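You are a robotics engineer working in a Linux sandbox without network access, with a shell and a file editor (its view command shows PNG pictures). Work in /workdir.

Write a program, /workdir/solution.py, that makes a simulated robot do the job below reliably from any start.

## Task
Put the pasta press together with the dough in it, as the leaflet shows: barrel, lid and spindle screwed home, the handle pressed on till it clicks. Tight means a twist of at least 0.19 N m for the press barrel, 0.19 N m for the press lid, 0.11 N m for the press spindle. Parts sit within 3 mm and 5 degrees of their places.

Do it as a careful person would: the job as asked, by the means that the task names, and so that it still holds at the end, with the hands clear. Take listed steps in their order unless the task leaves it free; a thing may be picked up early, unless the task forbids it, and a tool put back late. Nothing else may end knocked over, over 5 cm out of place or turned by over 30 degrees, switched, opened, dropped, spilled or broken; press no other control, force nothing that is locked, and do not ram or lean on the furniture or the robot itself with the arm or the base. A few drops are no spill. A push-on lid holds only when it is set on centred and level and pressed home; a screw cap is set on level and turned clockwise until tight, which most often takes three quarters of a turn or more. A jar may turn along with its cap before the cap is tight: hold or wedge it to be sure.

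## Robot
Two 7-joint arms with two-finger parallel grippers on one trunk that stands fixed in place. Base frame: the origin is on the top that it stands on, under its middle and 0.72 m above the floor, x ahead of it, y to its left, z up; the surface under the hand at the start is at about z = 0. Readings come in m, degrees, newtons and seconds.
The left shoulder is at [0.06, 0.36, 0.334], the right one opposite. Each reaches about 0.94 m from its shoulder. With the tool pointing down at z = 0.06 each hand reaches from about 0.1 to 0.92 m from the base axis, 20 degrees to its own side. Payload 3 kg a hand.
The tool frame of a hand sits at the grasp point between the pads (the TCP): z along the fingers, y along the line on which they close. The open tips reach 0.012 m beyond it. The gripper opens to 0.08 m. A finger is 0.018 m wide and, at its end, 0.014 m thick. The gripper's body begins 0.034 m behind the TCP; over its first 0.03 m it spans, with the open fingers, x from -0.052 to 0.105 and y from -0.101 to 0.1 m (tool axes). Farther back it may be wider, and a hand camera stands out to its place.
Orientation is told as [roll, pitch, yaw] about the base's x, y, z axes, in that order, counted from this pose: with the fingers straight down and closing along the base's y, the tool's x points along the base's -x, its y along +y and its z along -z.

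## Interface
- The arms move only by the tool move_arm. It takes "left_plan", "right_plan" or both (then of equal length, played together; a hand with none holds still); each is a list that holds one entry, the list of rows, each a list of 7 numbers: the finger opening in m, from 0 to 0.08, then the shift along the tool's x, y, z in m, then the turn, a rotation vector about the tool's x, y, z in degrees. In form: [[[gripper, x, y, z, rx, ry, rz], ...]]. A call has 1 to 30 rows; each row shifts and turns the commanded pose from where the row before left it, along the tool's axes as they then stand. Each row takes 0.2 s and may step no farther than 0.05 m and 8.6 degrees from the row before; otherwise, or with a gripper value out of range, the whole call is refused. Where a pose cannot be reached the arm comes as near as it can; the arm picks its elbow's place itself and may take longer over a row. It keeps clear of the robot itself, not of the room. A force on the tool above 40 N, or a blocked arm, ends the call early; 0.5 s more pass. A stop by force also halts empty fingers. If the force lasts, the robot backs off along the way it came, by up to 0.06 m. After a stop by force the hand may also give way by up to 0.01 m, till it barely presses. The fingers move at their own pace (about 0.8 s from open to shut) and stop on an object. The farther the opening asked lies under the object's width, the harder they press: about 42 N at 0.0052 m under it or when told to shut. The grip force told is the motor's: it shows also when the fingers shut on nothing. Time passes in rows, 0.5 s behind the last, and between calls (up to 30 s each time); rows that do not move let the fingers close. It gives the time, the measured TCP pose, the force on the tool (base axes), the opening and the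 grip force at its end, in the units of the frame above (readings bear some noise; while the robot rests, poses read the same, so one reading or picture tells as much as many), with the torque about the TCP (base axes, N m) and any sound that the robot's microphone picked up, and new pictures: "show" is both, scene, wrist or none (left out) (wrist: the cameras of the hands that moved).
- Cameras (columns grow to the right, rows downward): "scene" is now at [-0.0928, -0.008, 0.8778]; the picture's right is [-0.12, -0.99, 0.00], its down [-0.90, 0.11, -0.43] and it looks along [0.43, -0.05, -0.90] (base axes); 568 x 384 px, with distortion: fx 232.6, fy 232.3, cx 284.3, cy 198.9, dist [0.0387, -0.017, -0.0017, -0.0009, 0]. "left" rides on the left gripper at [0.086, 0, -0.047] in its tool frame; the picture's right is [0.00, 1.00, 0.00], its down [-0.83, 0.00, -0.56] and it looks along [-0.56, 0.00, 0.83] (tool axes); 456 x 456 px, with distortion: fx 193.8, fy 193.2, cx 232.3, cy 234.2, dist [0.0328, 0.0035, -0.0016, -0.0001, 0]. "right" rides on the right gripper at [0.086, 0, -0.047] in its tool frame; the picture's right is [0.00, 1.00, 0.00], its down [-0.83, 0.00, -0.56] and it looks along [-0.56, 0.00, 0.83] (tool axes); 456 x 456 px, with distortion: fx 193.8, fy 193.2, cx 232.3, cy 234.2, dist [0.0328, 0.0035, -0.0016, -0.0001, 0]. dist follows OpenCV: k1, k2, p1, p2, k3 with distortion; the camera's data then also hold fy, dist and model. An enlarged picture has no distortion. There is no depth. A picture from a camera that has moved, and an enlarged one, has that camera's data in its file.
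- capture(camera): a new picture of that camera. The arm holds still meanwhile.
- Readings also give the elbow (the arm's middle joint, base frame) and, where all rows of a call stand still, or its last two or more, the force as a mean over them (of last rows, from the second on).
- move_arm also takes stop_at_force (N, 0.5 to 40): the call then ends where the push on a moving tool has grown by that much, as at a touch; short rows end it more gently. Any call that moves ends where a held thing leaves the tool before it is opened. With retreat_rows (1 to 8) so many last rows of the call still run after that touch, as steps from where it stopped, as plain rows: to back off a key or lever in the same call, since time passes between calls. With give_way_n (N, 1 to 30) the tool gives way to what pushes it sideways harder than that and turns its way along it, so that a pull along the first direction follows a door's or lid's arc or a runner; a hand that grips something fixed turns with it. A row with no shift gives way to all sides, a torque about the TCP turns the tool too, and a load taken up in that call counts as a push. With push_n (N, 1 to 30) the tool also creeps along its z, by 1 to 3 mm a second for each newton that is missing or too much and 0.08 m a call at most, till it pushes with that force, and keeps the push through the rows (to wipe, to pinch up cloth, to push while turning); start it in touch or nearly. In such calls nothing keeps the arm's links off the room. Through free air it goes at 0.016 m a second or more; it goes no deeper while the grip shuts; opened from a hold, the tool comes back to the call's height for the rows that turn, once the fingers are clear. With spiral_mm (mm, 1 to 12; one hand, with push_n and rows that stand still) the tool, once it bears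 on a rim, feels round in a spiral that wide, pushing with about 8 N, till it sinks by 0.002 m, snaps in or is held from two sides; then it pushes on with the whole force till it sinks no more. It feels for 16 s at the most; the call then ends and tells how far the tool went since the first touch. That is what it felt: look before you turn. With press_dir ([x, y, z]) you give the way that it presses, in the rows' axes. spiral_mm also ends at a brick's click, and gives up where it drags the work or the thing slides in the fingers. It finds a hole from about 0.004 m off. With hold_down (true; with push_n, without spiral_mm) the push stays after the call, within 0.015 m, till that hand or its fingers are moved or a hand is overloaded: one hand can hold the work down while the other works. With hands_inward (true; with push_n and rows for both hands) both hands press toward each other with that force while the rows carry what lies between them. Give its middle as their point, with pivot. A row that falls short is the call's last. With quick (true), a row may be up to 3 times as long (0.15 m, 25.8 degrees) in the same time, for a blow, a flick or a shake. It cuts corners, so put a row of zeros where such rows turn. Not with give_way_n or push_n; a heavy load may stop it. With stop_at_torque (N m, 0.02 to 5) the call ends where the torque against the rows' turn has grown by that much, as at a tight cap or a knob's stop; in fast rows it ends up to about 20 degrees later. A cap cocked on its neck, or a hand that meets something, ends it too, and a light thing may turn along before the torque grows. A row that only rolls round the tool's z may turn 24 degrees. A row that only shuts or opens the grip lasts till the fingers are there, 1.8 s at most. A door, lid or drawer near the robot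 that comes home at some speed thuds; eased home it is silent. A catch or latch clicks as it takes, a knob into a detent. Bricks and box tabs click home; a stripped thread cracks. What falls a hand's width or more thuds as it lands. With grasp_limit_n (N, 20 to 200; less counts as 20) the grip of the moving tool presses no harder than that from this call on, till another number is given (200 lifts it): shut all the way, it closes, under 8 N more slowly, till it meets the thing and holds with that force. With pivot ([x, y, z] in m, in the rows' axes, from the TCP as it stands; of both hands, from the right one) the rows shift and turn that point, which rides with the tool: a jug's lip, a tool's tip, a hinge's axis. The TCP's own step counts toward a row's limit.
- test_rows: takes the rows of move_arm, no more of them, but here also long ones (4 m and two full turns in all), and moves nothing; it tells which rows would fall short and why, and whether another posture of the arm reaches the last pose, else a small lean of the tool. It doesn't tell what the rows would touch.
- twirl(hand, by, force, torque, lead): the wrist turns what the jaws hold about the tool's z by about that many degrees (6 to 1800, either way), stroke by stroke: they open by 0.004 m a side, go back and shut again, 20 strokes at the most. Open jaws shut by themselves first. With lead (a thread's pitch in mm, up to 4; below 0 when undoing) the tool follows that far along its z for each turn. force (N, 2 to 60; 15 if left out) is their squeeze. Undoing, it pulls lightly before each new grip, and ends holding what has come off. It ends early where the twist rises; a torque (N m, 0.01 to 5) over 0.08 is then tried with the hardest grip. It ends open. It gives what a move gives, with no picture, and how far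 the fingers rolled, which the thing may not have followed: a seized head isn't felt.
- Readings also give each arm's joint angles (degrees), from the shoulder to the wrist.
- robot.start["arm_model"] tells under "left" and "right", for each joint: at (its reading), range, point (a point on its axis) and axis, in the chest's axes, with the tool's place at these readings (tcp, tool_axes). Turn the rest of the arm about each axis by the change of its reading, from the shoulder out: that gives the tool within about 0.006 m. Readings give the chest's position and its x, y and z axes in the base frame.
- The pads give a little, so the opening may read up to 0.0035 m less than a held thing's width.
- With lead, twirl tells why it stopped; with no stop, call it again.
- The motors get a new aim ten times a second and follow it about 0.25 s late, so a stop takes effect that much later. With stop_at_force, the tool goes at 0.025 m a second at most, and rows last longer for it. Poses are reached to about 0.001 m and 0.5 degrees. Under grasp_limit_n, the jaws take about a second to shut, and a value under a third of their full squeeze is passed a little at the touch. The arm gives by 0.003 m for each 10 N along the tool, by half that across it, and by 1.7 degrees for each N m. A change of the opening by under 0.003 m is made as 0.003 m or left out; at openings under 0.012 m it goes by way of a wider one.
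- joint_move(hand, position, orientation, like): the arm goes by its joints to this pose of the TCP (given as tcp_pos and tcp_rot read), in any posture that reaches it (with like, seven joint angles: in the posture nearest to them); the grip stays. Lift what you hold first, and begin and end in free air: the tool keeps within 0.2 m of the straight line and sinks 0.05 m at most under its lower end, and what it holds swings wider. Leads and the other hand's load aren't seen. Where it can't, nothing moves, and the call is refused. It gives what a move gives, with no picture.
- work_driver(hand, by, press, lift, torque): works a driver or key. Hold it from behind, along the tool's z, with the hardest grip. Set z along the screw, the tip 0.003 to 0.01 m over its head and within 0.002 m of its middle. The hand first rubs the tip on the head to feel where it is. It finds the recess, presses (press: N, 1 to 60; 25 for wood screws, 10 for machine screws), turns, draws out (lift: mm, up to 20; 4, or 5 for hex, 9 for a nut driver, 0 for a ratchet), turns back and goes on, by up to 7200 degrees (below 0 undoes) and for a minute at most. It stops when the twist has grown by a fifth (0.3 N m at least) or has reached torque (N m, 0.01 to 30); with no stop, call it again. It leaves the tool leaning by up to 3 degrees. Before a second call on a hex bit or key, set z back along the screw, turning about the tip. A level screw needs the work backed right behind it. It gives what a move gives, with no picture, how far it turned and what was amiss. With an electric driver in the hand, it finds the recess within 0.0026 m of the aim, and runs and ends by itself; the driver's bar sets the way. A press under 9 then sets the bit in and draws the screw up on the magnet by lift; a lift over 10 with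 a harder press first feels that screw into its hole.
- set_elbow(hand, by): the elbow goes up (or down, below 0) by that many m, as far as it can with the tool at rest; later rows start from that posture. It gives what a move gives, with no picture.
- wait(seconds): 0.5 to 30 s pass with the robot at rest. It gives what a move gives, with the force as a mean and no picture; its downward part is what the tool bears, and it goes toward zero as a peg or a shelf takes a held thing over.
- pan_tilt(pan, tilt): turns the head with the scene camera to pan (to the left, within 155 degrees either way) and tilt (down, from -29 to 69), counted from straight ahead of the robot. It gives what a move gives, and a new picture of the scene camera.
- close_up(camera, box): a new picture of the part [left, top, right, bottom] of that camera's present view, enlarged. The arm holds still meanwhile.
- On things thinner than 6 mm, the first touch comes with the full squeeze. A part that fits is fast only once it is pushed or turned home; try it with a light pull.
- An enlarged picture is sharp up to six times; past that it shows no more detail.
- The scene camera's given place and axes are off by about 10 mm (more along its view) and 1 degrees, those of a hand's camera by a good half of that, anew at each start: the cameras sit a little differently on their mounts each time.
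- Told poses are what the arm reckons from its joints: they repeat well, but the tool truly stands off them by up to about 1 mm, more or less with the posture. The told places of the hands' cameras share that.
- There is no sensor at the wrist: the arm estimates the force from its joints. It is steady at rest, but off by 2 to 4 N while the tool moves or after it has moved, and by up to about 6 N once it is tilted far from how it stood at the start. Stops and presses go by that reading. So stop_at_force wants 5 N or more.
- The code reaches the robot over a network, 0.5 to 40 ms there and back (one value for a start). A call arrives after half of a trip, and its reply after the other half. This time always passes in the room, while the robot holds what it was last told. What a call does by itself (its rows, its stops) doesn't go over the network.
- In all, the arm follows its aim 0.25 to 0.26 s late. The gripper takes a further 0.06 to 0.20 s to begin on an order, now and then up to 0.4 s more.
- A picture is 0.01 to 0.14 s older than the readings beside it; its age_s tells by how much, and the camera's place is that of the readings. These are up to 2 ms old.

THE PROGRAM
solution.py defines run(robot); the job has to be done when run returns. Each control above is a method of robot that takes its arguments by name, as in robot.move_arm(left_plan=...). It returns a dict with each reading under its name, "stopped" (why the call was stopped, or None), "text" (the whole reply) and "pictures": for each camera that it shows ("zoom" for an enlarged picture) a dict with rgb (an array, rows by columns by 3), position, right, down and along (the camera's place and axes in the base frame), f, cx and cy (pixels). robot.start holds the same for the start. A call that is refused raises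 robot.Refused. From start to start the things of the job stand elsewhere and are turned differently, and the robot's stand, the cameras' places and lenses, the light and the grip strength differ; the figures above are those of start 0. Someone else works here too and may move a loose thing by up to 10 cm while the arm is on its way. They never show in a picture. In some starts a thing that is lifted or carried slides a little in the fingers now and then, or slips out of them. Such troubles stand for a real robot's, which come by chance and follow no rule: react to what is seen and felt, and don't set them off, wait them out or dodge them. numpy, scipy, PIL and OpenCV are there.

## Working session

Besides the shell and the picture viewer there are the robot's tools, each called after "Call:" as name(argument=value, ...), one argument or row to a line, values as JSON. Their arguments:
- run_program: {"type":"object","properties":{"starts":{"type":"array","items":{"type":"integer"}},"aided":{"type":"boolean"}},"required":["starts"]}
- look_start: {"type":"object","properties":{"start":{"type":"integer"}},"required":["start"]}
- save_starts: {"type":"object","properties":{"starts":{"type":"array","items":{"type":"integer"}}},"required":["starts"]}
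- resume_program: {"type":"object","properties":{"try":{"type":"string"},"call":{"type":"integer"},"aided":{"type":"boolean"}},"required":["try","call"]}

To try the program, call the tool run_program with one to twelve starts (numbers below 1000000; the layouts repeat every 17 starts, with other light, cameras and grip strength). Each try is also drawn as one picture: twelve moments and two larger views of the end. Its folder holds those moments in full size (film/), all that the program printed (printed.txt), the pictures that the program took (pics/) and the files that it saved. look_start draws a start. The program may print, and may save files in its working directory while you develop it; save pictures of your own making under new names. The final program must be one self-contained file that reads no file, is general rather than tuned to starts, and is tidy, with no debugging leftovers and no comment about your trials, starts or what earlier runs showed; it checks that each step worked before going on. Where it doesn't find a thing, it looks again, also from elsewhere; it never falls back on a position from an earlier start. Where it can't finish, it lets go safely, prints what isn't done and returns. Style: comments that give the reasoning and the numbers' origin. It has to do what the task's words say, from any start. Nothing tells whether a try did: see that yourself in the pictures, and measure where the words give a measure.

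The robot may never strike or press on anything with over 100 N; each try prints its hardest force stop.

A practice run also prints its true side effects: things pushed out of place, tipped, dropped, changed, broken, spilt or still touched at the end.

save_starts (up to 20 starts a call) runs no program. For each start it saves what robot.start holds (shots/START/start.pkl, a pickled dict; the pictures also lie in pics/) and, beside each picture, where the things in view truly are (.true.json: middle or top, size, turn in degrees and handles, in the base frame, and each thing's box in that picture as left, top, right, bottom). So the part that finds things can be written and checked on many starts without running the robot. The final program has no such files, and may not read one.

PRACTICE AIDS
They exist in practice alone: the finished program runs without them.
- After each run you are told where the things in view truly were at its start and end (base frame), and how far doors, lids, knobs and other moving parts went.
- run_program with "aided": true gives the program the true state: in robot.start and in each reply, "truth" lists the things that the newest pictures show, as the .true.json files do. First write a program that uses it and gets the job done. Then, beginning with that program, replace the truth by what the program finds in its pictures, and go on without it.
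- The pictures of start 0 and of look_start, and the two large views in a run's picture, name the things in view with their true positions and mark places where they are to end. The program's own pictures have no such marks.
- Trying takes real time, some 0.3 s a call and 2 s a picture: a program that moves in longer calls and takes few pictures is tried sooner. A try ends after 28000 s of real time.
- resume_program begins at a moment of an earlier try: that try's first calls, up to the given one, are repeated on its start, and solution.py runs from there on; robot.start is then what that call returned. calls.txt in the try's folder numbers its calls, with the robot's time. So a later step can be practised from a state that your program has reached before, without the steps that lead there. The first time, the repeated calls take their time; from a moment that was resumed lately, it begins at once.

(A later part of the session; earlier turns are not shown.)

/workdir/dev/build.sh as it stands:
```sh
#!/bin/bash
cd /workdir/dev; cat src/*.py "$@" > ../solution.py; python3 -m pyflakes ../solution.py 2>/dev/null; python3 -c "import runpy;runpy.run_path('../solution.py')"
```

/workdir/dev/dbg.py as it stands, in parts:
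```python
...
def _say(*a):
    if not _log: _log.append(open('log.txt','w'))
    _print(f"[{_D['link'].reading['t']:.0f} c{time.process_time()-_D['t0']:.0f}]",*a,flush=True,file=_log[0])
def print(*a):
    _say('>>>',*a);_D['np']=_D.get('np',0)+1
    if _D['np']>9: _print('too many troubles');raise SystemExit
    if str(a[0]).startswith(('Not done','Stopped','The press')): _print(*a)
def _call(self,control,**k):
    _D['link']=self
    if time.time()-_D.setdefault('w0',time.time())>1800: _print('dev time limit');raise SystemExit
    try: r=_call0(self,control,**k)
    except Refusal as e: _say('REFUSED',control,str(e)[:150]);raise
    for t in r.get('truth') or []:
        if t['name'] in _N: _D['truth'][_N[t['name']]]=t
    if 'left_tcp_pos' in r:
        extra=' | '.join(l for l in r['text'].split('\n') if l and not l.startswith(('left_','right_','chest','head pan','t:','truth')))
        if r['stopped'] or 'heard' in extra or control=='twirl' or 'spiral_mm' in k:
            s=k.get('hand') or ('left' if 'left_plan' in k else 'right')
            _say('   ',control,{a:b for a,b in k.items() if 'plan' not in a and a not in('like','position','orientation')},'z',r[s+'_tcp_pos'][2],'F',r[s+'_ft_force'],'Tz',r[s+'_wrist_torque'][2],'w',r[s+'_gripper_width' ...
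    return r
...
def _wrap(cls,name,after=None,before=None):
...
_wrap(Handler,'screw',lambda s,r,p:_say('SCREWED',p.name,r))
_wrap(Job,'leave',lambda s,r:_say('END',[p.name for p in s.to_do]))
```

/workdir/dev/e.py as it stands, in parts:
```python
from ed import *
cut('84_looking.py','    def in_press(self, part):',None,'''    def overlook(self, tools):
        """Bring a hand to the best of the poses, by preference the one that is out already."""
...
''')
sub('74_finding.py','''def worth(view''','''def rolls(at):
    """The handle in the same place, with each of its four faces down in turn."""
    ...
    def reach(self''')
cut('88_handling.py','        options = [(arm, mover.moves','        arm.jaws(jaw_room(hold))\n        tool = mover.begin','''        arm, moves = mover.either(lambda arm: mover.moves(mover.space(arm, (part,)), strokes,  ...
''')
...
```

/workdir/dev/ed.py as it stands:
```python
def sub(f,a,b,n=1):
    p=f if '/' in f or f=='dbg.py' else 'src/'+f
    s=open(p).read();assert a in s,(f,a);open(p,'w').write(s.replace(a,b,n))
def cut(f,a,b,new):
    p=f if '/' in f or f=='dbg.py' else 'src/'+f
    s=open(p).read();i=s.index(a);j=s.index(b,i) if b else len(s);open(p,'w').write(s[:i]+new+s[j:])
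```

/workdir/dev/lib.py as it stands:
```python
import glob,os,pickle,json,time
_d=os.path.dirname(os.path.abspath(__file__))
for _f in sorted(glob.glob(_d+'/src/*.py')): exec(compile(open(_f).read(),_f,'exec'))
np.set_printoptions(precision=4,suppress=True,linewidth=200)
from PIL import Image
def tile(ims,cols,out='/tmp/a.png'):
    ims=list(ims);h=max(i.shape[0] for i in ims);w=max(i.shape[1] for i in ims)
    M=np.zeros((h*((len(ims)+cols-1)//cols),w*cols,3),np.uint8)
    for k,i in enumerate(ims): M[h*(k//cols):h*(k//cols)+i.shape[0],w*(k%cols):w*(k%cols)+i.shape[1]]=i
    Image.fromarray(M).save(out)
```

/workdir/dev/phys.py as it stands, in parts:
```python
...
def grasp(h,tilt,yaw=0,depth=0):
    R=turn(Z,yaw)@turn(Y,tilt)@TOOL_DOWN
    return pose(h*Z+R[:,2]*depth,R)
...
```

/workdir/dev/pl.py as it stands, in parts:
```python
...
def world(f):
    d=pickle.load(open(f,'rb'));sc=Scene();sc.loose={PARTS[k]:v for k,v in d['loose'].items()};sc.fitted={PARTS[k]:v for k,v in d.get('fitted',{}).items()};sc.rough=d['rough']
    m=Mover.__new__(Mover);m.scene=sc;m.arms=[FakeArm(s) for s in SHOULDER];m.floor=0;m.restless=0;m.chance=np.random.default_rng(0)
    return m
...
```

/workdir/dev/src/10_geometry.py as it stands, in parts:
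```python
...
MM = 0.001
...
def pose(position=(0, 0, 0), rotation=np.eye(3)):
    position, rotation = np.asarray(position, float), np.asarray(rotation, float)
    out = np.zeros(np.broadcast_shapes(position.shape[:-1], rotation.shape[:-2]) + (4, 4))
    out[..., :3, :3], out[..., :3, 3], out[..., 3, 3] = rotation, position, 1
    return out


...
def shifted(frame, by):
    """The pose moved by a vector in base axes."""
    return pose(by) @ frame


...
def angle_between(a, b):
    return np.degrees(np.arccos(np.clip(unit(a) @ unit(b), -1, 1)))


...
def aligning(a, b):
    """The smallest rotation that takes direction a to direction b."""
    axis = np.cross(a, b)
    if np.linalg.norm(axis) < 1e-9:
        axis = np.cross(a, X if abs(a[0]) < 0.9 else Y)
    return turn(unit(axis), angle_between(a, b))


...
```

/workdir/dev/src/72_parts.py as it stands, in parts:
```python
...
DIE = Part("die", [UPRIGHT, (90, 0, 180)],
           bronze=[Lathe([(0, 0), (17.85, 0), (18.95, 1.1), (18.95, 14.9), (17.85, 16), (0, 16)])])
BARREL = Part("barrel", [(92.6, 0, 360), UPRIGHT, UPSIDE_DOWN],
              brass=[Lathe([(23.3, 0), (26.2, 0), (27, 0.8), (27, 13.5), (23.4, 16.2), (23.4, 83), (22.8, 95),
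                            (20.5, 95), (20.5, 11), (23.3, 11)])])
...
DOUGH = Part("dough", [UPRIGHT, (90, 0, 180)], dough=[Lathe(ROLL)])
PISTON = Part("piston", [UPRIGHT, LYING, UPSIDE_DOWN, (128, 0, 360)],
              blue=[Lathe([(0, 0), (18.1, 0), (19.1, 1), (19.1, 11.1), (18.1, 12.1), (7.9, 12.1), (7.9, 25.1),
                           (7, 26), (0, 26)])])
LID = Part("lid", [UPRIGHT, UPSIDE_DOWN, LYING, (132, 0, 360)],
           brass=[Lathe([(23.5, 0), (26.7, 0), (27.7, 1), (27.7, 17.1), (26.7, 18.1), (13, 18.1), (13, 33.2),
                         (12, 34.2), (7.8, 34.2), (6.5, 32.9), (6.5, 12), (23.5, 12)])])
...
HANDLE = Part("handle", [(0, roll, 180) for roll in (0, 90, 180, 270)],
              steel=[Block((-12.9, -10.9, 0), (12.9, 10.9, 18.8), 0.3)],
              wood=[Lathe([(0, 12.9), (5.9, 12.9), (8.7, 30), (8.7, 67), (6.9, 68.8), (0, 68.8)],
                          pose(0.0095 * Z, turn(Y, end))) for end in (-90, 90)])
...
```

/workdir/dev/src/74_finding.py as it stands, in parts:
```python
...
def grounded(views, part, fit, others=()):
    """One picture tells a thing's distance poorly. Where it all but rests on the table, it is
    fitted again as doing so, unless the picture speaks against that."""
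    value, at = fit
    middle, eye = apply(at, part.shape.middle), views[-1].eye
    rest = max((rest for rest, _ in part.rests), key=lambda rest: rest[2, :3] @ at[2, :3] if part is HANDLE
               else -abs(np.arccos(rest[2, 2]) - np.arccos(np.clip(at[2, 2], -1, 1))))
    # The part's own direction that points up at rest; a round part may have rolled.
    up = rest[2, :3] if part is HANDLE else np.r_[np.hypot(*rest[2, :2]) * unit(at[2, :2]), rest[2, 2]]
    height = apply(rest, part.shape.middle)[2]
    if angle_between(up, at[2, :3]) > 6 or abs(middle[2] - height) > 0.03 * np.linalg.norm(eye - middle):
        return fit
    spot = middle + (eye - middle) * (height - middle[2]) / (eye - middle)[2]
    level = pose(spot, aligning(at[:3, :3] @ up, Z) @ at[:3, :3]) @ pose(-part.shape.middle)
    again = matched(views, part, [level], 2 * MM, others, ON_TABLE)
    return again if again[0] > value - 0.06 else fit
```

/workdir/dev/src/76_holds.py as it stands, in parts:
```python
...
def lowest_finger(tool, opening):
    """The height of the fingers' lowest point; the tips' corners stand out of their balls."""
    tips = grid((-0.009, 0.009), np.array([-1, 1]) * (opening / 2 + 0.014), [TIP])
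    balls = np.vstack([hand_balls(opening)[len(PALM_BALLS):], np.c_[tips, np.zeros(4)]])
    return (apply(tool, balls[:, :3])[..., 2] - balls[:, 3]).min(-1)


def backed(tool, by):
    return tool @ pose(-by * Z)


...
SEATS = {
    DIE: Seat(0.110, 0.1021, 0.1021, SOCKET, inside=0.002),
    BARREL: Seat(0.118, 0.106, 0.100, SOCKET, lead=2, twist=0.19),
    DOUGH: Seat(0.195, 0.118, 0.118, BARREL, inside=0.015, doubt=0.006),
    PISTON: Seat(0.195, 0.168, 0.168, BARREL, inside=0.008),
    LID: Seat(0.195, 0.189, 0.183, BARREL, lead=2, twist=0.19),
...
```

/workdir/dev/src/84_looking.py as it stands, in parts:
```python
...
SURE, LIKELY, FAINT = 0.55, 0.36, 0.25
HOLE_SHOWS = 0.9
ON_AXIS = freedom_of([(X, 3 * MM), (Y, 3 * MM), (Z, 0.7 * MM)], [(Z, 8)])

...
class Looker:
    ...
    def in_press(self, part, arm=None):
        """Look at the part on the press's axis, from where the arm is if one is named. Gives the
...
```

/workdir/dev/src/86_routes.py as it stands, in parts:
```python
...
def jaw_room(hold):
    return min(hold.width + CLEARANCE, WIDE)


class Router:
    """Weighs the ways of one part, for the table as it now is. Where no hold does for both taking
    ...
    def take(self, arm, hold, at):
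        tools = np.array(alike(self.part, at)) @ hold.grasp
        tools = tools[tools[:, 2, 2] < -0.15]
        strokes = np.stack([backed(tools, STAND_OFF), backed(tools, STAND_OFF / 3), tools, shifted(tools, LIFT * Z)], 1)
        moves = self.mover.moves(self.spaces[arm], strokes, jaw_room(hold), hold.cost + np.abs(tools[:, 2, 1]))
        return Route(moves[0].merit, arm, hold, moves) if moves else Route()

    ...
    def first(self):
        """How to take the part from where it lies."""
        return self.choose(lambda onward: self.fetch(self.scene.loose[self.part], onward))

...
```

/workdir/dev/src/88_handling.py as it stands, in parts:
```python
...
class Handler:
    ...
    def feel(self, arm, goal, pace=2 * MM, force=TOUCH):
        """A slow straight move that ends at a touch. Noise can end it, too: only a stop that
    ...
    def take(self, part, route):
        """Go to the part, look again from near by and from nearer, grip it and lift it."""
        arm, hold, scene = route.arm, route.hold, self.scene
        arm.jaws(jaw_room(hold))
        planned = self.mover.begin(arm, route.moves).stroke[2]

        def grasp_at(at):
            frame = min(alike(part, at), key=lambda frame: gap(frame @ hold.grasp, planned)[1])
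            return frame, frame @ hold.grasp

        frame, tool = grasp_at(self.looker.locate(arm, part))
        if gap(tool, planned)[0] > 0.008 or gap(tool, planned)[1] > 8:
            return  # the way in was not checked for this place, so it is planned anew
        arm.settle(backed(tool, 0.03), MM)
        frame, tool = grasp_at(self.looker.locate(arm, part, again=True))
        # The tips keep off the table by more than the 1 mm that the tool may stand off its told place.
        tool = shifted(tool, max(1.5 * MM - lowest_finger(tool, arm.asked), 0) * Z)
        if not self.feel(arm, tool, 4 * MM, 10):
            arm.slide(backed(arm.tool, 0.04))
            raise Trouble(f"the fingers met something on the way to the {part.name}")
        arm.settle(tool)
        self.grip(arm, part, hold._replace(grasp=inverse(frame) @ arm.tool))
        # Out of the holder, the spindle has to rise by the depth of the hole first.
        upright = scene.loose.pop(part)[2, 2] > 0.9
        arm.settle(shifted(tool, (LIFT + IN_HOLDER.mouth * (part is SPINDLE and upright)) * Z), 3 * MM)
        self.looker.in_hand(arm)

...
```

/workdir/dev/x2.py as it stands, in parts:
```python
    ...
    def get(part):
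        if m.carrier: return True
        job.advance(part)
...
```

View /tmp/a.png

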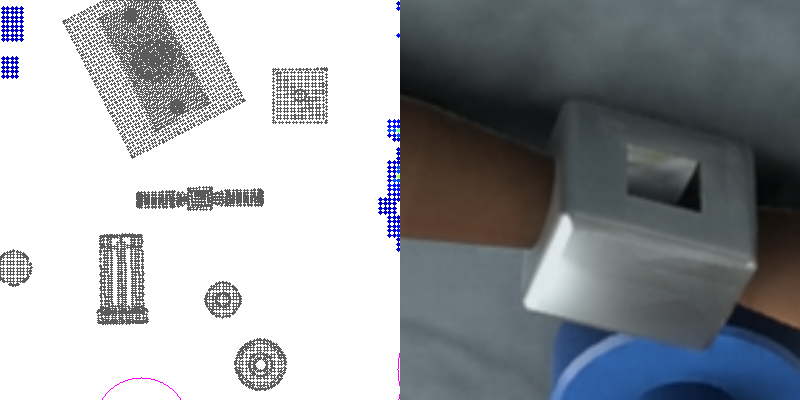

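```bash
cd /workdir/dev; python3 - <<'EOF'
from ed import *
sub('76_holds.py','def backed(','''def off_table(tools, opening):
    """Raised until the tips clear the table by more than the 1 mm that a tool may stand off its told place."""
    return shifted(tools, np.maximum(1.5 * MM - lowest_finger(tools, opening), 0)[..., None] * Z)


def backed(''')
cut('88_handling.py','        # The tips keep off the table','        if not self.feel(arm, tool, 4 * MM','        tool = off_table(tool, arm.asked)\n')
sub('86_routes.py','''        tools = tools[tools[:, 2, 2] < -0.15]
''','''        tools = tools[(tools[:, 2, 2] < -0.15) & (lowest_finger(tools, jaw_room(hold)) > -2.5 * MM)]
        tools = off_table(tools, jaw_room(hold))
''')
sub('74_finding.py','''    if angle_between(up, at[2, :3]) > 6 or abs''','''    # How the handle has rolled shows only on its small block, so that is not trusted.
    slant = abs(90 - angle_between(at[:3, 0], Z)) if part is HANDLE else angle_between(up, at[2, :3])
    if slant > 6 or abs''')
sub('84_looking.py','HOLE_SHOWS = 0.9\n',"HOLE_SHOWS = 0.48  # the handle's hole has about 0.7, a plain face up to 0.3\n")
sub('dbg.py',"_wrap(Job,'leave'","""def _neg(s,r,part):
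    i=list(SEATS).index(part)
    if r and i<5 and os.environ.get('NEG','1')=='1':
        _say('NEGATIVE');_say('NEG RESULT',list(SEATS)[i+1].name,s.looker.in_press(list(SEATS)[i+1]) is not None)
_wrap(Job,'finish',_neg)
_wrap(Job,'leave'""")
EOF
./build.sh dbg.py; cat > q.py <<'EOF'
from pl import *
m=world('/workdir/runs/032_start5/scene_fail.pkl');at=m.scene.loose[HANDLE];m.scene.loose[HANDLE]=pose(at[:3,3],aligning(at[:3,2],Z)@at[:3,:3]);t=time.time();r=Router(m,HANDLE).first();print(r.merit,time.time()-t,r.hold and r.hold.grasp.round(3))
for p in (DIE,BARREL,DOUGH,PISTON,LID): print(p.name,Router(m,p).first().merit)
EOF
timeout 500 ./py q.py
```

```text
-4.15124257389119 1.426727533340454 [[-1.     0.     0.     0.055]
 [ 0.     1.     0.     0.   ]
 [ 0.     0.    -1.     0.014]
 [ 0.     0.     0.     1.   ]]
die -12.528155056451821
barrel -1.4567994258942936
dough -3.13416079069128
piston -2.712672316757388
lid -13.27749012835947
```

```bash
cd /workdir/dev; sed -i 's/>1800: _print/>4200: _print/' dbg.py; ./build.sh dbg.py; cat > sm <<'EOF'
#!/bin/bash
# one-run summary: troubles, screw turns, negatives, end
for d in $(ls -d /workdir/runs/$(printf %03d $1)_start* | sort -t t -k3 -n); do
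echo "== ${d##*_} $(grep -E 'SCREWED' $d/log.txt | awk '{printf "%s:%.1f ",$4,$5}') $(grep -c 'NEG RESULT.*True' $d/log.txt)neg $(grep END $d/log.txt | cut -c1-90) $(grep -o 'hardest at [0-9]* N' $d/log.txt | tail -1)"
grep '>>>' $d/log.txt | grep -v 'The press is' | sed -E 's/ c[0-9]+\] >>>/]/' | cut -c1-130 | head -${2:-5}
done
EOF
chmod +x sm
```

```text
(no output)
```

Call:
run_program(
  starts=[1,2,3,4,5,6,7,9,12],
  aided=true,
)

```text
start 1: the program ran to its end; ended at 1606 s after 1360 calls; force stops 0; side effects: none; picture: runs/033_start1/film.png
truly, at the start (base frame, m): pasta press stand middle [0.413, 0.015, 0.055], turned -175.0 degrees; bronze pasta die middle [0.127, 0.097, 0.008], turned 121.0 degrees; pasta dough middle [0.456, -0.104, 0.025], turned 119.0 degrees; press piston middle [0.102, -0.008, 0.013], turned 5.0 degrees; press barrel middle [0.267, 0.146, 0.026], turned 98.0 degrees; press lid middle [0.233, -0.218, 0.017], turned -118.0 degrees; press spindle middle [0.183, -0.174, 0.011], turned -83.0 degrees; press handle middle [0.132, -0.095, 0.01], turned -169.0 degrees; pasta press leaflet middle [0.654, 0.042, 0.118], turned -90.0 degrees; drip pan middle [0.428, -0.39, 0.013], turned -90.0 degrees; spindle holder middle [0.36, -0.18, 0.018], turned -90.0 degrees; notched rail middle [0.322, -0.39, 0.036], turned -90.0 degrees; dough board middle [0.42, 0.16, 0.005], turned -86.0 degrees; notched rail middle [0.267, -0.39, 0.036], turned -90.0 degrees
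truly, at the end (base frame, m): pasta press stand middle [0.412, 0.014, 0.055], turned -177.0 degrees; press barrel middle [0.412, 0.014, 0.148], turned -72.0 degrees; press lid middle [0.412, 0.014, 0.2], turned -113.0 degrees; press spindle middle [0.183, -0.174, 0.011], turned -83.0 degrees; press handle middle [0.132, -0.095, 0.01], turned -169.0 degrees
too many troubles
too many troubles

start 2: the program ran to its end; ended at 904 s after 522 calls; force stops 0; side effects: none; picture: runs/033_start2/film.png
truly, at the start (base frame, m): pasta press stand middle [0.385, -0.088, 0.055], turned -3.0 degrees; bronze pasta die middle [0.247, -0.211, 0.008], turned 175.0 degrees; pasta dough middle [0.272, 0.025, 0.025], turned 173.0 degrees; press piston middle [0.161, -0.266, 0.013], turned -140.0 degrees; press barrel middle [0.182, -0.027, 0.026], turned 180.0 degrees; press lid middle [0.258, -0.29, 0.017], turned -119.0 degrees; press spindle middle [0.425, -0.228, 0.01], turned 174.0 degrees; press handle middle [0.1, -0.173, 0.01], turned 18.0 degrees; pasta press leaflet middle [0.635, -0.105, 0.118], turned -87.0 degrees; dough board middle [0.42, 0.06, 0.005], turned -86.0 degrees; spindle holder middle [0.36, -0.28, 0.018], turned -90.0 degrees; drying rod middle [0.345, 0.169, 0.017], turned -90.0 degrees; drying rod middle [0.35, 0.209, 0.017], turned -90.0 degrees; drying rod middle [0.348, 0.249, 0.017], turned -90.0 degrees; notched rail middle [0.322, -0.49, 0.036], turned -90.0 degrees; drip pan middle [0.428, -0.49, 0.013], turned -90.0 degrees
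truly, at the end (base frame, m): pasta press stand middle [0.385, -0.088, 0.055], turned -5.0 degrees; press barrel middle [0.385, -0.088, 0.148], turned 84.0 degrees; press lid middle [0.385, -0.088, 0.201], turned -54.0 degrees; press spindle middle [0.385, -0.088, 0.241], turned -8.0 degrees; press handle middle [0.385, -0.088, 0.286], turned 82.0 degrees
truly, parts that move: window sash turns from 0 (shut) to 80 (open) degrees: 0 at the start, 0 to 0 on the way, 0 at the end
The press is together.

start 3: the program ran to its end; ended at 799 s after 428 calls; force stops 0; side effects: none; picture: runs/033_start3/film.png
truly, at the start (base frame, m): pasta press stand middle [0.353, 0.007, 0.055], turned -93.0 degrees; bronze pasta die middle [0.27, -0.211, 0.008], turned 174.0 degrees; pasta dough middle [0.471, 0.093, 0.025], turned -87.0 degrees; press piston middle [0.229, 0.083, 0.013], turned 67.0 degrees; press barrel middle [0.108, 0.083, 0.026], turned -52.0 degrees; press lid middle [0.199, -0.219, 0.017], turned -75.0 degrees; press spindle middle [0.453, -0.055, 0.016], turned -36.0 degrees; press handle middle [0.14, -0.064, 0.01], turned 8.0 degrees; drying rod middle [0.35, 0.309, 0.017], turned -90.0 degrees; drying rod middle [0.348, 0.349, 0.017], turned -90.0 degrees; drying rod middle [0.355, 0.389, 0.017], turned -90.0 degrees; drying rod middle [0.345, 0.269, 0.017], turned -90.0 degrees; rod rest middle [0.35, 0.388, 0.01], turned -90.0 degrees; drying rod middle [0.351, 0.429, 0.017], turned -90.0 degrees; drying rod middle [0.346, 0.469, 0.017], turned -90.0 degrees; dough board middle [0.42, 0.16, 0.005], turned -86.0 degrees
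truly, at the end (base frame, m): pasta press stand middle [0.353, 0.007, 0.055], turned -94.0 degrees; pasta dough middle [0.352, 0.005, 0.143], turned -91.0 degrees; press piston middle [0.352, 0.007, 0.181], turned 49.0 degrees; press barrel middle [0.353, 0.007, 0.148], turned -165.0 degrees; press lid middle [0.353, 0.007, 0.2], turned 161.0 degrees; press spindle middle [0.453, -0.053, 0.016], turned 27.0 degrees; press handle middle [0.14, -0.064, 0.01], turned 8.0 degrees
too many troubles
too many troubles

start 4: the program ran to its end; ended at 224 s after 158 calls; force stops 0; side effects: none; picture: runs/033_start4/film.png
truly, at the start (base frame, m): pasta press stand middle [0.315, 0.084, 0.055], turned -90.0 degrees; bronze pasta die middle [0.191, 0.17, 0.008], turned 145.0 degrees; pasta dough middle [0.473, 0.118, 0.025], turned 101.0 degrees; press piston middle [0.449, -0.029, 0.013], turned 153.0 degrees; press barrel middle [0.143, 0.071, 0.026], turned 123.0 degrees; press lid middle [0.265, 0.278, 0.017], turned -47.0 degrees; press spindle middle [0.471, -0.112, 0.011], turned 49.0 degrees; press handle middle [0.231, -0.092, 0.01], turned -61.0 degrees; dough board middle [0.42, 0.26, 0.005], turned -86.0 degrees; pasta press leaflet middle [0.657, 0.092, 0.118], turned -91.0 degrees; drying rod middle [0.345, 0.369, 0.017], turned -90.0 degrees; drip pan middle [0.428, -0.29, 0.013], turned -90.0 degrees; drying rod middle [0.35, 0.409, 0.017], turned -90.0 degrees; drying rod middle [0.348, 0.449, 0.017], turned -90.0 degrees; notched rail middle [0.322, -0.29, 0.036], turned -90.0 degrees; drying rod middle [0.355, 0.489, 0.017], turned -90.0 degrees
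truly, at the end (base frame, m): pasta press stand middle [0.315, 0.084, 0.055], turned -90.0 degrees; bronze pasta die middle [0.315, 0.084, 0.11], turned 129.0 degrees; pasta dough middle [0.473, 0.118, 0.025], turned 101.0 degrees; press piston middle [0.449, -0.029, 0.013], turned 153.0 degrees; press barrel middle [0.143, 0.071, 0.026], turned 123.0 degrees; press lid middle [0.265, 0.278, 0.017], turned -47.0 degrees; press spindle middle [0.471, -0.112, 0.011], turned 49.0 degrees; press handle middle [0.231, -0.092, 0.01], turned -61.0 degrees
truly, parts that move: window sash turns from 0 (shut) to 80 (open) degrees: 0 at the start, 0 to 0 on the way, 0 at the end
too many troubles
too many troubles

start 5: the program ran to its end; ended at 1268 s after 500 calls; force stops 0; side effects: none; picture: runs/033_start5/film.png
truly, at the start (base frame, m): pasta press stand middle [0.401, -0.011, 0.055], turned -153.0 degrees; bronze pasta die middle [0.172, 0.139, 0.008], turned -144.0 degrees; pasta dough middle [0.302, 0.203, 0.025], turned -61.0 degrees; press piston middle [0.135, -0.092, 0.013], turned 92.0 degrees; press barrel middle [0.159, 0.02, 0.026], turned 1.0 degrees; press lid middle [0.063, -0.133, 0.017], turned -94.0 degrees; press spindle middle [0.256, 0.092, 0.011], turned 142.0 degrees; press handle middle [0.25, -0.063, 0.01], turned 93.0 degrees; pasta press leaflet middle [0.647, 0.005, 0.118], turned -91.0 degrees; drying rod middle [0.355, 0.389, 0.017], turned -90.0 degrees; drying rod middle [0.351, 0.429, 0.017], turned -90.0 degrees; drying rod middle [0.346, 0.469, 0.017], turned -90.0 degrees; drying rod middle [0.353, 0.509, 0.017], turned -90.0 degrees; drying rod middle [0.348, 0.349, 0.017], turned -90.0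 degrees; rod rest middle [0.35, 0.388, 0.01], turned -90.0 degrees; drying rod middle [0.35, 0.309, 0.017], turned -90.0 degrees
truly, at the end (base frame, m): pasta press stand middle [0.401, -0.011, 0.055], turned -154.0 degrees; bronze pasta die middle [0.402, -0.012, 0.11], turned -147.0 degrees; pasta dough middle [0.401, -0.01, 0.143], turned -93.0 degrees; press barrel middle [0.401, -0.011, 0.148], turned -19.0 degrees; press lid middle [0.401, -0.011, 0.201], turned -99.0 degrees; press spindle middle [0.401, -0.011, 0.241], turned 105.0 degrees; press handle middle [0.401, -0.011, 0.286], turned 15.0 degrees
The press is together.

start 6: the program ran to its end; ended at 1005 s after 637 calls; force stops 0; side effects: pp dough broken; pp block was pushed out of place; picture: runs/033_start6/film.png
truly, at the start (base frame, m): pasta press stand middle [0.407, -0.504, 0.055], turned 7.0 degrees; bronze pasta die middle [0.196, -0.362, 0.008], turned -153.0 degrees; pasta dough middle [0.406, -0.378, 0.017], turned -150.0 degrees; press piston middle [0.267, -0.59, 0.013], turned -103.0 degrees; press barrel middle [0.192, -0.278, 0.026], turned 176.0 degrees; press lid middle [0.281, -0.669, 0.017], turned 103.0 degrees; press spindle middle [0.169, -0.625, 0.01], turned -110.0 degrees; press handle middle [0.188, -0.486, 0.01], turned 170.0 degrees; rack handle middle [0.209, -0.78, 0.045], turned 0.0 degrees; rack handle middle [0.209, -0.9, 0.045], turned 0.0 degrees; notched rail middle [0.267, -0.84, 0.036], turned -90.0 degrees; drying rod middle [0.355, -0.061, 0.017], turned -90.0 degrees; drying rod middle [0.351, -0.021, 0.017], turned -90.0 degrees; drying rod middle [0.346, 0.019, 0.017], turned -90.0 degrees; drying rod middle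 [0.348, -0.101, 0.017], turned -90.0 degrees; drying rod middle [0.353, 0.059, 0.017], turned -90.0 degrees
truly, at the end (base frame, m): pasta press stand middle [0.407, -0.504, 0.055], turned 7.0 degrees; press barrel middle [0.407, -0.504, 0.148], turned -103.0 degrees; press lid middle [0.407, -0.504, 0.2], turned 138.0 degrees; press spindle middle [0.251, -0.579, 0.01], turned 123.0 degrees; press handle middle [0.188, -0.486, 0.01], turned 170.0 degrees
too many troubles
too many troubles

start 7: the program ran to its end; ended at 757 s after 488 calls; force stops 0; side effects: none; picture: runs/033_start7/film.png
truly, at the start (base frame, m): pasta press stand middle [0.36, -0.01, 0.055], turned -90.0 degrees; bronze pasta die middle [0.061, 0.075, 0.008], turned 148.0 degrees; pasta dough middle [0.483, 0.108, 0.017], turned 13.0 degrees; press piston middle [0.209, 0.131, 0.013], turned 161.0 degrees; press barrel middle [0.169, -0.063, 0.026], turned -56.0 degrees; press lid middle [0.247, -0.199, 0.017], turned -6.0 degrees; press spindle middle [0.483, -0.019, 0.011], turned 163.0 degrees; press handle middle [0.321, 0.173, 0.01], turned -129.0 degrees; pasta press leaflet middle [0.652, 0.074, 0.118], turned -88.0 degrees; dough board middle [0.435, 0.187, 0.005], turned -77.0 degrees; spindle holder middle [0.36, -0.18, 0.018], turned -90.0 degrees; drying rod middle [0.345, 0.269, 0.017], turned -90.0 degrees; drying rod middle [0.35, 0.309, 0.017], turned -90.0 degrees; drying rod middle [0.348, 0.349, 0.017], turned -90.0 degrees; drip pan middle [0.428, -0.39, 0.013], turned -90.0 degrees
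truly, at the end (base frame, m): pasta press stand middle [0.36, -0.01, 0.055], turned -91.0 degrees; press barrel middle [0.36, -0.01, 0.148], turned -61.0 degrees; press lid middle [0.36, -0.01, 0.2], turned -52.0 degrees; press spindle middle [0.483, -0.019, 0.011], turned 163.0 degrees; press handle middle [0.321, 0.173, 0.01], turned -129.0 degrees
too many troubles
too many troubles

start 9: the program ran to its end; ended at 991 s after 622 calls; force stops 0; side effects: none; picture: runs/033_start9/film.png
truly, at the start (base frame, m): pasta press stand middle [0.355, -0.122, 0.055], turned -97.0 degrees; bronze pasta die middle [0.116, -0.082, 0.008], turned 179.0 degrees; pasta dough middle [0.504, 0.034, 0.021], turned 79.0 degrees; press piston middle [0.28, 0.048, 0.013], turned 179.0 degrees; press barrel middle [0.189, 0.063, 0.026], turned -3.0 degrees; press lid middle [0.167, -0.241, 0.017], turned -64.0 degrees; press spindle middle [0.226, -0.061, 0.01], turned -148.0 degrees; press handle middle [0.48, -0.131, 0.01], turned -96.0 degrees; pasta press leaflet middle [0.641, -0.155, 0.118], turned -91.0 degrees; spindle holder middle [0.36, -0.28, 0.018], turned -90.0 degrees; drip pan middle [0.428, -0.49, 0.013], turned -90.0 degrees; dough board middle [0.418, 0.03, 0.005], turned -94.0 degrees; drying rod middle [0.35, 0.209, 0.017], turned -90.0 degrees; drying rod middle [0.345, 0.169, 0.017], turned -90.0 degrees; drying rod middle [0.348, 0.249, 0.017], turned -90.0 degrees; notched rail middle [0.322, -0.49, 0.036], turned -90.0 degrees
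truly, at the end (base frame, m): pasta press stand middle [0.354, -0.121, 0.055], turned -98.0 degrees; pasta dough middle [0.352, -0.12, 0.143], turned 129.0 degrees; press piston middle [0.354, -0.122, 0.181], turned 157.0 degrees; press barrel middle [0.354, -0.121, 0.148], turned 68.0 degrees; press lid middle [0.167, -0.241, 0.017], turned -64.0 degrees; press spindle middle [0.226, -0.061, 0.01], turned -148.0 degrees; press handle middle [0.48, -0.131, 0.01], turned -96.0 degrees
too many troubles
too many troubles

start 12: the program ran to its end; ended at 264 s after 221 calls; force stops 0; side effects: none; picture: runs/033_start12/film.png
truly, at the start (base frame, m): pasta press stand middle [0.417, 0.072, 0.055], turned -99.0 degrees; bronze pasta die middle [0.25, 0.272, 0.008], turned -176.0 degrees; pasta dough middle [0.314, 0.234, 0.025], turned 91.0 degrees; press piston middle [0.244, -0.106, 0.013], turned -110.0 degrees; press barrel middle [0.07, 0.219, 0.026], turned -153.0 degrees; press lid middle [0.272, 0.133, 0.017], turned 119.0 degrees; press spindle middle [0.272, -0.006, 0.011], turned -28.0 degrees; press handle middle [0.126, -0.022, 0.01], turned -43.0 degrees; skewer rack leaflet middle [0.649, -0.58, 0.118], turned -90.0 degrees; drip pan middle [0.428, -0.29, 0.013], turned -90.0 degrees; drying rod middle [0.355, 0.489, 0.017], turned -90.0 degrees; drying rod middle [0.348, 0.449, 0.017], turned -90.0 degrees; drying rod middle [0.351, 0.529, 0.017], turned -90.0 degrees; drying rod middle [0.35, 0.409, 0.017], turned -90.0 degrees; rod rest middle [0.35, 0.488, 0.01], turned -90.0 degrees; drying rod middle [0.346, 0.569, 0.017], turned -90.0 degrees
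truly, at the end (base frame, m): pasta press stand middle [0.417, 0.072, 0.055], turned -99.0 degrees; bronze pasta die middle [0.417, 0.072, 0.11], turned 162.0 degrees; pasta dough middle [0.314, 0.234, 0.025], turned 91.0 degrees; press piston middle [0.244, -0.106, 0.013], turned -110.0 degrees; press barrel middle [0.07, 0.219, 0.026], turned -153.0 degrees; press lid middle [0.272, 0.133, 0.017], turned 119.0 degrees; press spindle middle [0.272, -0.006, 0.011], turned -28.0 degrees; press handle middle [0.126, -0.022, 0.01], turned -43.0 degrees
too many troubles
too many troubles
```

```bash
cd /workdir/dev; ./sm 33 7
```

```text
== start1 barrel:2.9 lid:3.0  0neg [1606 c415] END ['spindle', 'handle'] 
[115] die: the die has slipped out of the fingers
[606] spindle: the spindle is not where it was
[668] spindle: the spindle is not where it was
[760] spindle: the spindle is not where it was
[926] spindle: no hand can take it
[1103] spindle: no hand can take it
[1176] spindle: no hand can take it
== start2 barrel:3.0 lid:3.0 spindle:4.0  0neg [904 c106] END [] 
[602] spindle: the spindle does not go in
== start3 barrel:3.0 lid:3.0  0neg [799 c162] END ['spindle', 'handle'] 
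[115] die: the fingers met something on the way to the die
[128] die: the fingers met something on the way to the die
[139] die: the fingers met something on the way to the die
[151] die: the fingers met something on the way to the die
[162] die: the fingers met something on the way to the die
[174] die: the fingers met something on the way to the die
[256] barrel: the right arm finds no way
== start4  0neg [224 c97] END ['barrel', 'dough', 'piston', 'lid', 'spindle', 'handle'] 
[151] barrel: the right arm finds no way
[157] barrel: the right arm finds no way
[164] barrel: the right arm finds no way
[171] barrel: the right arm finds no way
[178] barrel: the right arm finds no way
[185] barrel: the right arm finds no way
[190] barrel: the right arm finds no way
== start5 barrel:3.0 lid:3.0 spindle:0.0 spindle:4.1  0neg [1268 c103] END [] 
[1021] spindle: it has not run down its thread
== start6 barrel:3.0 lid:3.0  0neg [1005 c210] END ['spindle', 'handle'] 
[266] barrel: the barrel has slid in the fingers
[486] dough: the dough has slipped out of the fingers
[530] dough: the fingers missed the dough
[532] dough: no hand can take it
[580] dough: the fingers missed the dough
[582] dough: no hand can take it
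[896] spindle: the spindle does not go in
== start7 barrel:3.0 lid:3.0  0neg [757 c132] END ['spindle', 'handle'] 
[152] die: the die is not where it was
[383] dough: no hand can take it
[399] dough: no hand can take it
[411] dough: no hand can take it
[424] dough: no hand can take it
[696] spindle: no hand can take it
[706] spindle: no hand can take it
== start9 barrel:0.0 barrel:3.0  0neg [991 c270] END ['piston', 'lid', 'spindle', 'handle'] 
[169] barrel: the brass ring is not where it was
[247] barrel: the brass ring is not where it was
[310] barrel: the brass ring is not where it was
[450] barrel: the barrel does not sit straight
[784] piston: it does not sit in its place
[840] piston: the fingers missed the piston
[874] piston: the fingers missed the piston
== start12  0neg [264 c114] END ['barrel', 'dough', 'piston', 'lid', 'spindle', 'handle'] 
[120] barrel: no hand can take it
[141] barrel: no hand can take it
[154] barrel: no hand can take it
[166] barrel: no hand can take it
[179] barrel: no hand can take it
[192] barrel: no hand can take it
[208] barrel: no hand can take it
```

```bash
cd /workdir/dev; W=170 ./lg 33 4 '.' 200 | awk -F'[][]' '$2>=135 && $2<=165' | head -14; echo; W=200 ./lg 33 3 '.' 200 | awk -F'[][]' '$2>=100 && $2<=130' | grep -v "tilt.*err.*true" | head; ./lg 33 3 'locate_die|FIRST|REFUSED' 14;  timeout 400 ./py pl.py 33:12:scene_fail:barrel 33:3:scene:die 33:4:scene:barrel | cut -c1-150
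```

```text
[148] REFUSED joint_move joint_move was refused: it found no way there; nothing moved
[149] REFUSED joint_move joint_move was refused: it found no way there; nothing moved
[151] REFUSED joint_move joint_move was refused: it found no way there; nothing moved
[151] >>> barrel: the right arm finds no way
[153] FIRST barrel merit -2.39 right hold p[-1.4 0. 79.4] tilt -45.0 w47 q [148. 58. -55. 109. 12. 74. -32.] seat None 
[157] REFUSED joint_move joint_move was refused: it found no way there; nothing moved
[157] REFUSED joint_move joint_move was refused: it found no way there; nothing moved
[157] >>> barrel: the right arm finds no way
[160] FIRST barrel merit -2.45 right hold p[-1.4 0. 79.4] tilt -45.0 w47 q [148. 58. -55. 109. 12. 74. -32.] seat None 
[164] REFUSED joint_move joint_move was refused: it found no way there; nothing moved
[164] >>> barrel: the right arm finds no way

[113] move_arm {stop_at_force: 10} z 0.03 F [-0.2, -1.2, 0.8] Tz -0.04 w 0.054 grip 0.0  touch
[114] move_arm {stop_at_force: 10} z 0.0296 F [-1.0, -0.5, 1.9] Tz -0.04 w 0.054 grip 0.1  touch
[115] >>> die: the fingers met something on the way to the die
[118] FIRST die merit -1.75 left hold p[ 0. 0. 17.5] tilt 0.0 w38 q [ 70. 31. -0. 114. -0. 35. -65.] seat None 
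[124] move_arm {stop_at_force: 10} z 0.0298 F [-0.2, -0.2, 1.8] Tz 0.09 w 0.054 grip 0.0  touch
[126] move_arm {stop_at_force: 10} z 0.0298 F [-0.2, 1.0, 1.7] Tz 0.02 w 0.054 grip 0.0  touch
[128] >>> die: the fingers met something on the way to the die
[130] FIRST die merit -1.93 left hold p[ 0. 0. 17.5] tilt 0.0 w38 q [ 70. 31. -0. 115. -0. 35. -65.] seat None 
[95] FIRST die merit -1.84 left hold p[ 0. 0. 17.5] tilt 0.0 w38 q [ 69. 31. 1. 114. -0. 35. -65.] seat None 
[108] d001_locate_die w 0.72 at [ 0.2705 -0.2093 -0.0006] tilt 0.3 yaw 0 err [ 0.5 1.7 -0.6] true 0/174
[110] d002_locate_die w 0.77 at [ 0.2704 -0.2096 -0.0004] tilt 0.2 yaw 0 err [ 0.4 1.4 -0.4] true 0/174
[118] FIRST die merit -1.75 left hold p[ 0. 0. 17.5] tilt 0.0 w38 q [ 70. 31. -0. 114. -0. 35. -65.] seat None 
[120] d003_locate_die w 0.73 at [ 0.27 -0.2098 -0.0005] tilt 0.3 yaw 0 err [-0.1 1.2 -0.5] true 0/174
[122] d004_locate_die w 0.77 at [ 0.2701 -0.2097 -0.0003] tilt 0.2 yaw 0 err [ 0.1 1.3 -0.3] true 0/174
[130] FIRST die merit -1.93 left hold p[ 0. 0. 17.5] tilt 0.0 w38 q [ 70. 31. -0. 115. -0. 35. -65.] seat None 
[133] d005_locate_die w 0.73 at [ 0.2703 -0.2097 -0.0005] tilt 0.2 yaw 0 err [ 0.3 1.3 -0.5] true 0/174
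[134] d006_locate_die w 0.77 at [ 0.2702 -0.2095 -0.0003] tilt 0.2 yaw 0 err [ 0.1 1.5 -0.3] true 0/174
[142] FIRST die merit -1.67 left hold p[ 0. 0. 17.5] tilt 0.0 w38 q [ 70. 31. -0. 115. -0. 35. -65.] seat None 
[144] d007_locate_die w 0.73 at [ 0.2706 -0.2095 -0.0004] tilt 0.3 yaw 0 err [ 0.5 1.5 -0.4] true 0/174
[146] d008_locate_die w 0.78 at [ 0.27 -0.2095 -0.0006] tilt 0.2 yaw 0 err [-0. 1.5 -0.6] true 0/174
[153] FIRST die merit -2.12 left hold p[ 0. 0. 17.5] tilt 0.0 w38 q [ 70. 31. -0. 115. -0. 35. -65.] seat None 
[156] d009_locate_die w 0.74 at [ 0.2703 -0.2093 -0.0006] tilt 0.3 yaw 0 err [ 0.2 1.7 -0.6] true 0/174
33:12:scene_fail:barrel [0.1081 0.2415 0.0274] -0.04
[-1.  0. 81.] -35 serves True | left hand -4 low 11.0 take -inf fit -0.3 | right hand -12 low 11.0 take -inf fit -0.2
[ 1.  0. 81.] 35 serves True | left hand -32 low 11.0 take -inf fit -0.2 | right hand -32 low 11.0 take -inf fit -0.2
[-1.  0. 79.] -45 serves True | left hand -7 low 10.7 take -inf fit -0.2 | right hand -12 low 10.7 take -inf fit -0.3
[ 1.  0. 79.] 45 serves True | left hand -16 low 10.7 take -inf fit -0.2 | right hand -17 low 10.7 take -inf fit -0.2
[-2.  0. 77.] -55 serves True | left hand -4 low 11.6 take -inf fit -0.2 | right hand -4 low 11.6 take -inf fit -0.3
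[ 2.  0. 77.] 55 serves True | left hand -4 low 11.6 take -inf fit -0.2 | right hand -4 low 11.6 take -inf fit -0.3
[-4.  0. 73.] -65 serves True | left hand 7 low 13.1 take -inf fit -0.3 | right hand -1 low 13.1 take -inf fit -0.3
[ 4.  0. 73.] 65 serves True | left hand 7 low 13.1 take -inf fit -0.2 | right hand -1 low 13.1 take -inf fit -0.3
[-4.  0. 63.] -78 serves True | left hand 7 low 14.8 take -inf fit -1.0 | right hand 7 low 14.8 take -inf fit -1.8
[ 4.  0. 63.] 78 serves True | left hand 7 low 14.8 take -inf fit -0.3 | right hand 7 low 14.8 take -inf fit -0.4
[-3.  0. 45.] -90 serves False | left hand 9 low 16.1 take -inf fit -inf | right hand 1 low 16.1 take -inf fit -inf
[ 3.  0. 45.] 90 serves False | left hand 9 low 16.1 take -inf fit -inf | right hand 1 low 16.1 take -inf fit -inf
[-2.  0.  5.] -135 serves False | left hand -16 low 14.4 take -inf fit -inf | right hand -24 low 14.4 take -inf fit -inf
[2. 0. 5.] 135 serves False | left hand -16 low 14.4 take -inf fit -inf | right hand -24 low 14.4 take -inf fit -inf
33:3:scene:die [ 0.2671 -0.2118 -0.    ] 1.0
[ 0.  0. 18.] 0 serves True | left hand 16 low 5.4 take -0.4 fit -1.4 | right hand 16 low 5.4 take -1.2 fit -1.1
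[-2.  0. 16.] -25 serves False | left hand 8 low 0.9 take -1.7 fit -inf | right hand 8 low 0.9 take -2.1 fit -inf
[ 2.  0. 16.] 25 serves False | left hand 9 low 0.9 take -1.8 fit -inf | right hand 9 low 0.9 take -2.0 fit -inf
[-4.  0. 15.] -45 serves False | left hand -22 low 0.3 take -inf fit -inf | right hand -22 low 0.3 take -inf fit -inf
[ 4.  0. 15.] 45 serves False | left hand -4 low 0.3 take -inf fit -inf | right hand -4 low 0.3 take -inf fit -inf
[-5.  0. 13.] -65 serves False | left hand -61 low -0.2 take -inf fit -inf | right hand -61 low -0.2 take -inf fit -inf
[ 5.  0. 13.] 65 serves False | left hand -17 low -0.2 take -inf fit -inf | right hand -17 low -0.2 take -inf fit -inf
33:4:scene:barrel [0.1669 0.0291 0.0277] -0.05
[-1.  0. 81.] -35 serves True | left hand 4 low 10.8 take -3.3 fit -0.3 | right hand 4 low 10.8 take -inf fit -0.2
[ 1.  0. 81.] 35 serves True | left hand -33 low 10.8 take -inf fit -0.3 | right hand -33 low 10.8 take -inf fit -0.2
[-1.  0. 79.] -45 serves True | left hand 13 low 10.4 take -3.1 fit -0.3 | right hand 13 low 10.4 take -2.2 fit -0.2
[ 1.  0. 79.] 45 serves True | left hand -17 low 10.4 take -inf fit -0.3 | right hand -17 low 10.4 take -inf fit -0.2
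[-2.  0. 77.] -55 serves True | left hand 11 low 11.3 take -inf fit -0.3 | right hand 11 low 11.3 take -inf fit -0.3
[ 2.  0. 77.] 55 serves True | left hand 1 low 11.3 take -inf fit -0.2 | right hand 1 low 11.3 take -inf fit -0.2
[-4.  0. 73.] -65 serves True | left hand 12 low 12.8 take -inf fit -0.3 | right hand 12 low 12.8 take -inf fit -0.3
[ 4.  0. 73.] 65 serves True | left hand 12 low 12.8 take -inf fit -0.2 | right hand 12 low 12.8 take -inf fit -0.3
[-4.  0. 63.] -78 serves True | left hand 4 low 14.5 take -3.4 fit -0.3 | right hand 4 low 14.5 take -2.8 fit -0.3
[ 4.  0. 63.] 78 serves True | left hand 4 low 14.5 take -4.0 fit -0.2 | right hand 4 low 14.5 take -3.5 fit -0.4
[-3.  0. 45.] -90 serves False | left hand -1 low 16.0 take -inf fit -inf | right hand -1 low 16.0 take -inf fit -inf
[ 3.  0. 45.] 90 serves False | left hand -1 low 16.0 take -inf fit -inf | right hand -1 low 16.0 take -inf fit -inf
[-2.  0.  5.] -135 serves False | left hand -12 low 14.6 take -inf fit -inf | right hand -12 low 14.6 take -inf fit -inf
[2. 0. 5.] 135 serves False | left hand 7 low 14.6 take -2.4 fit -inf | right hand 7 low 14.6 take -2.9 fit -inf
```

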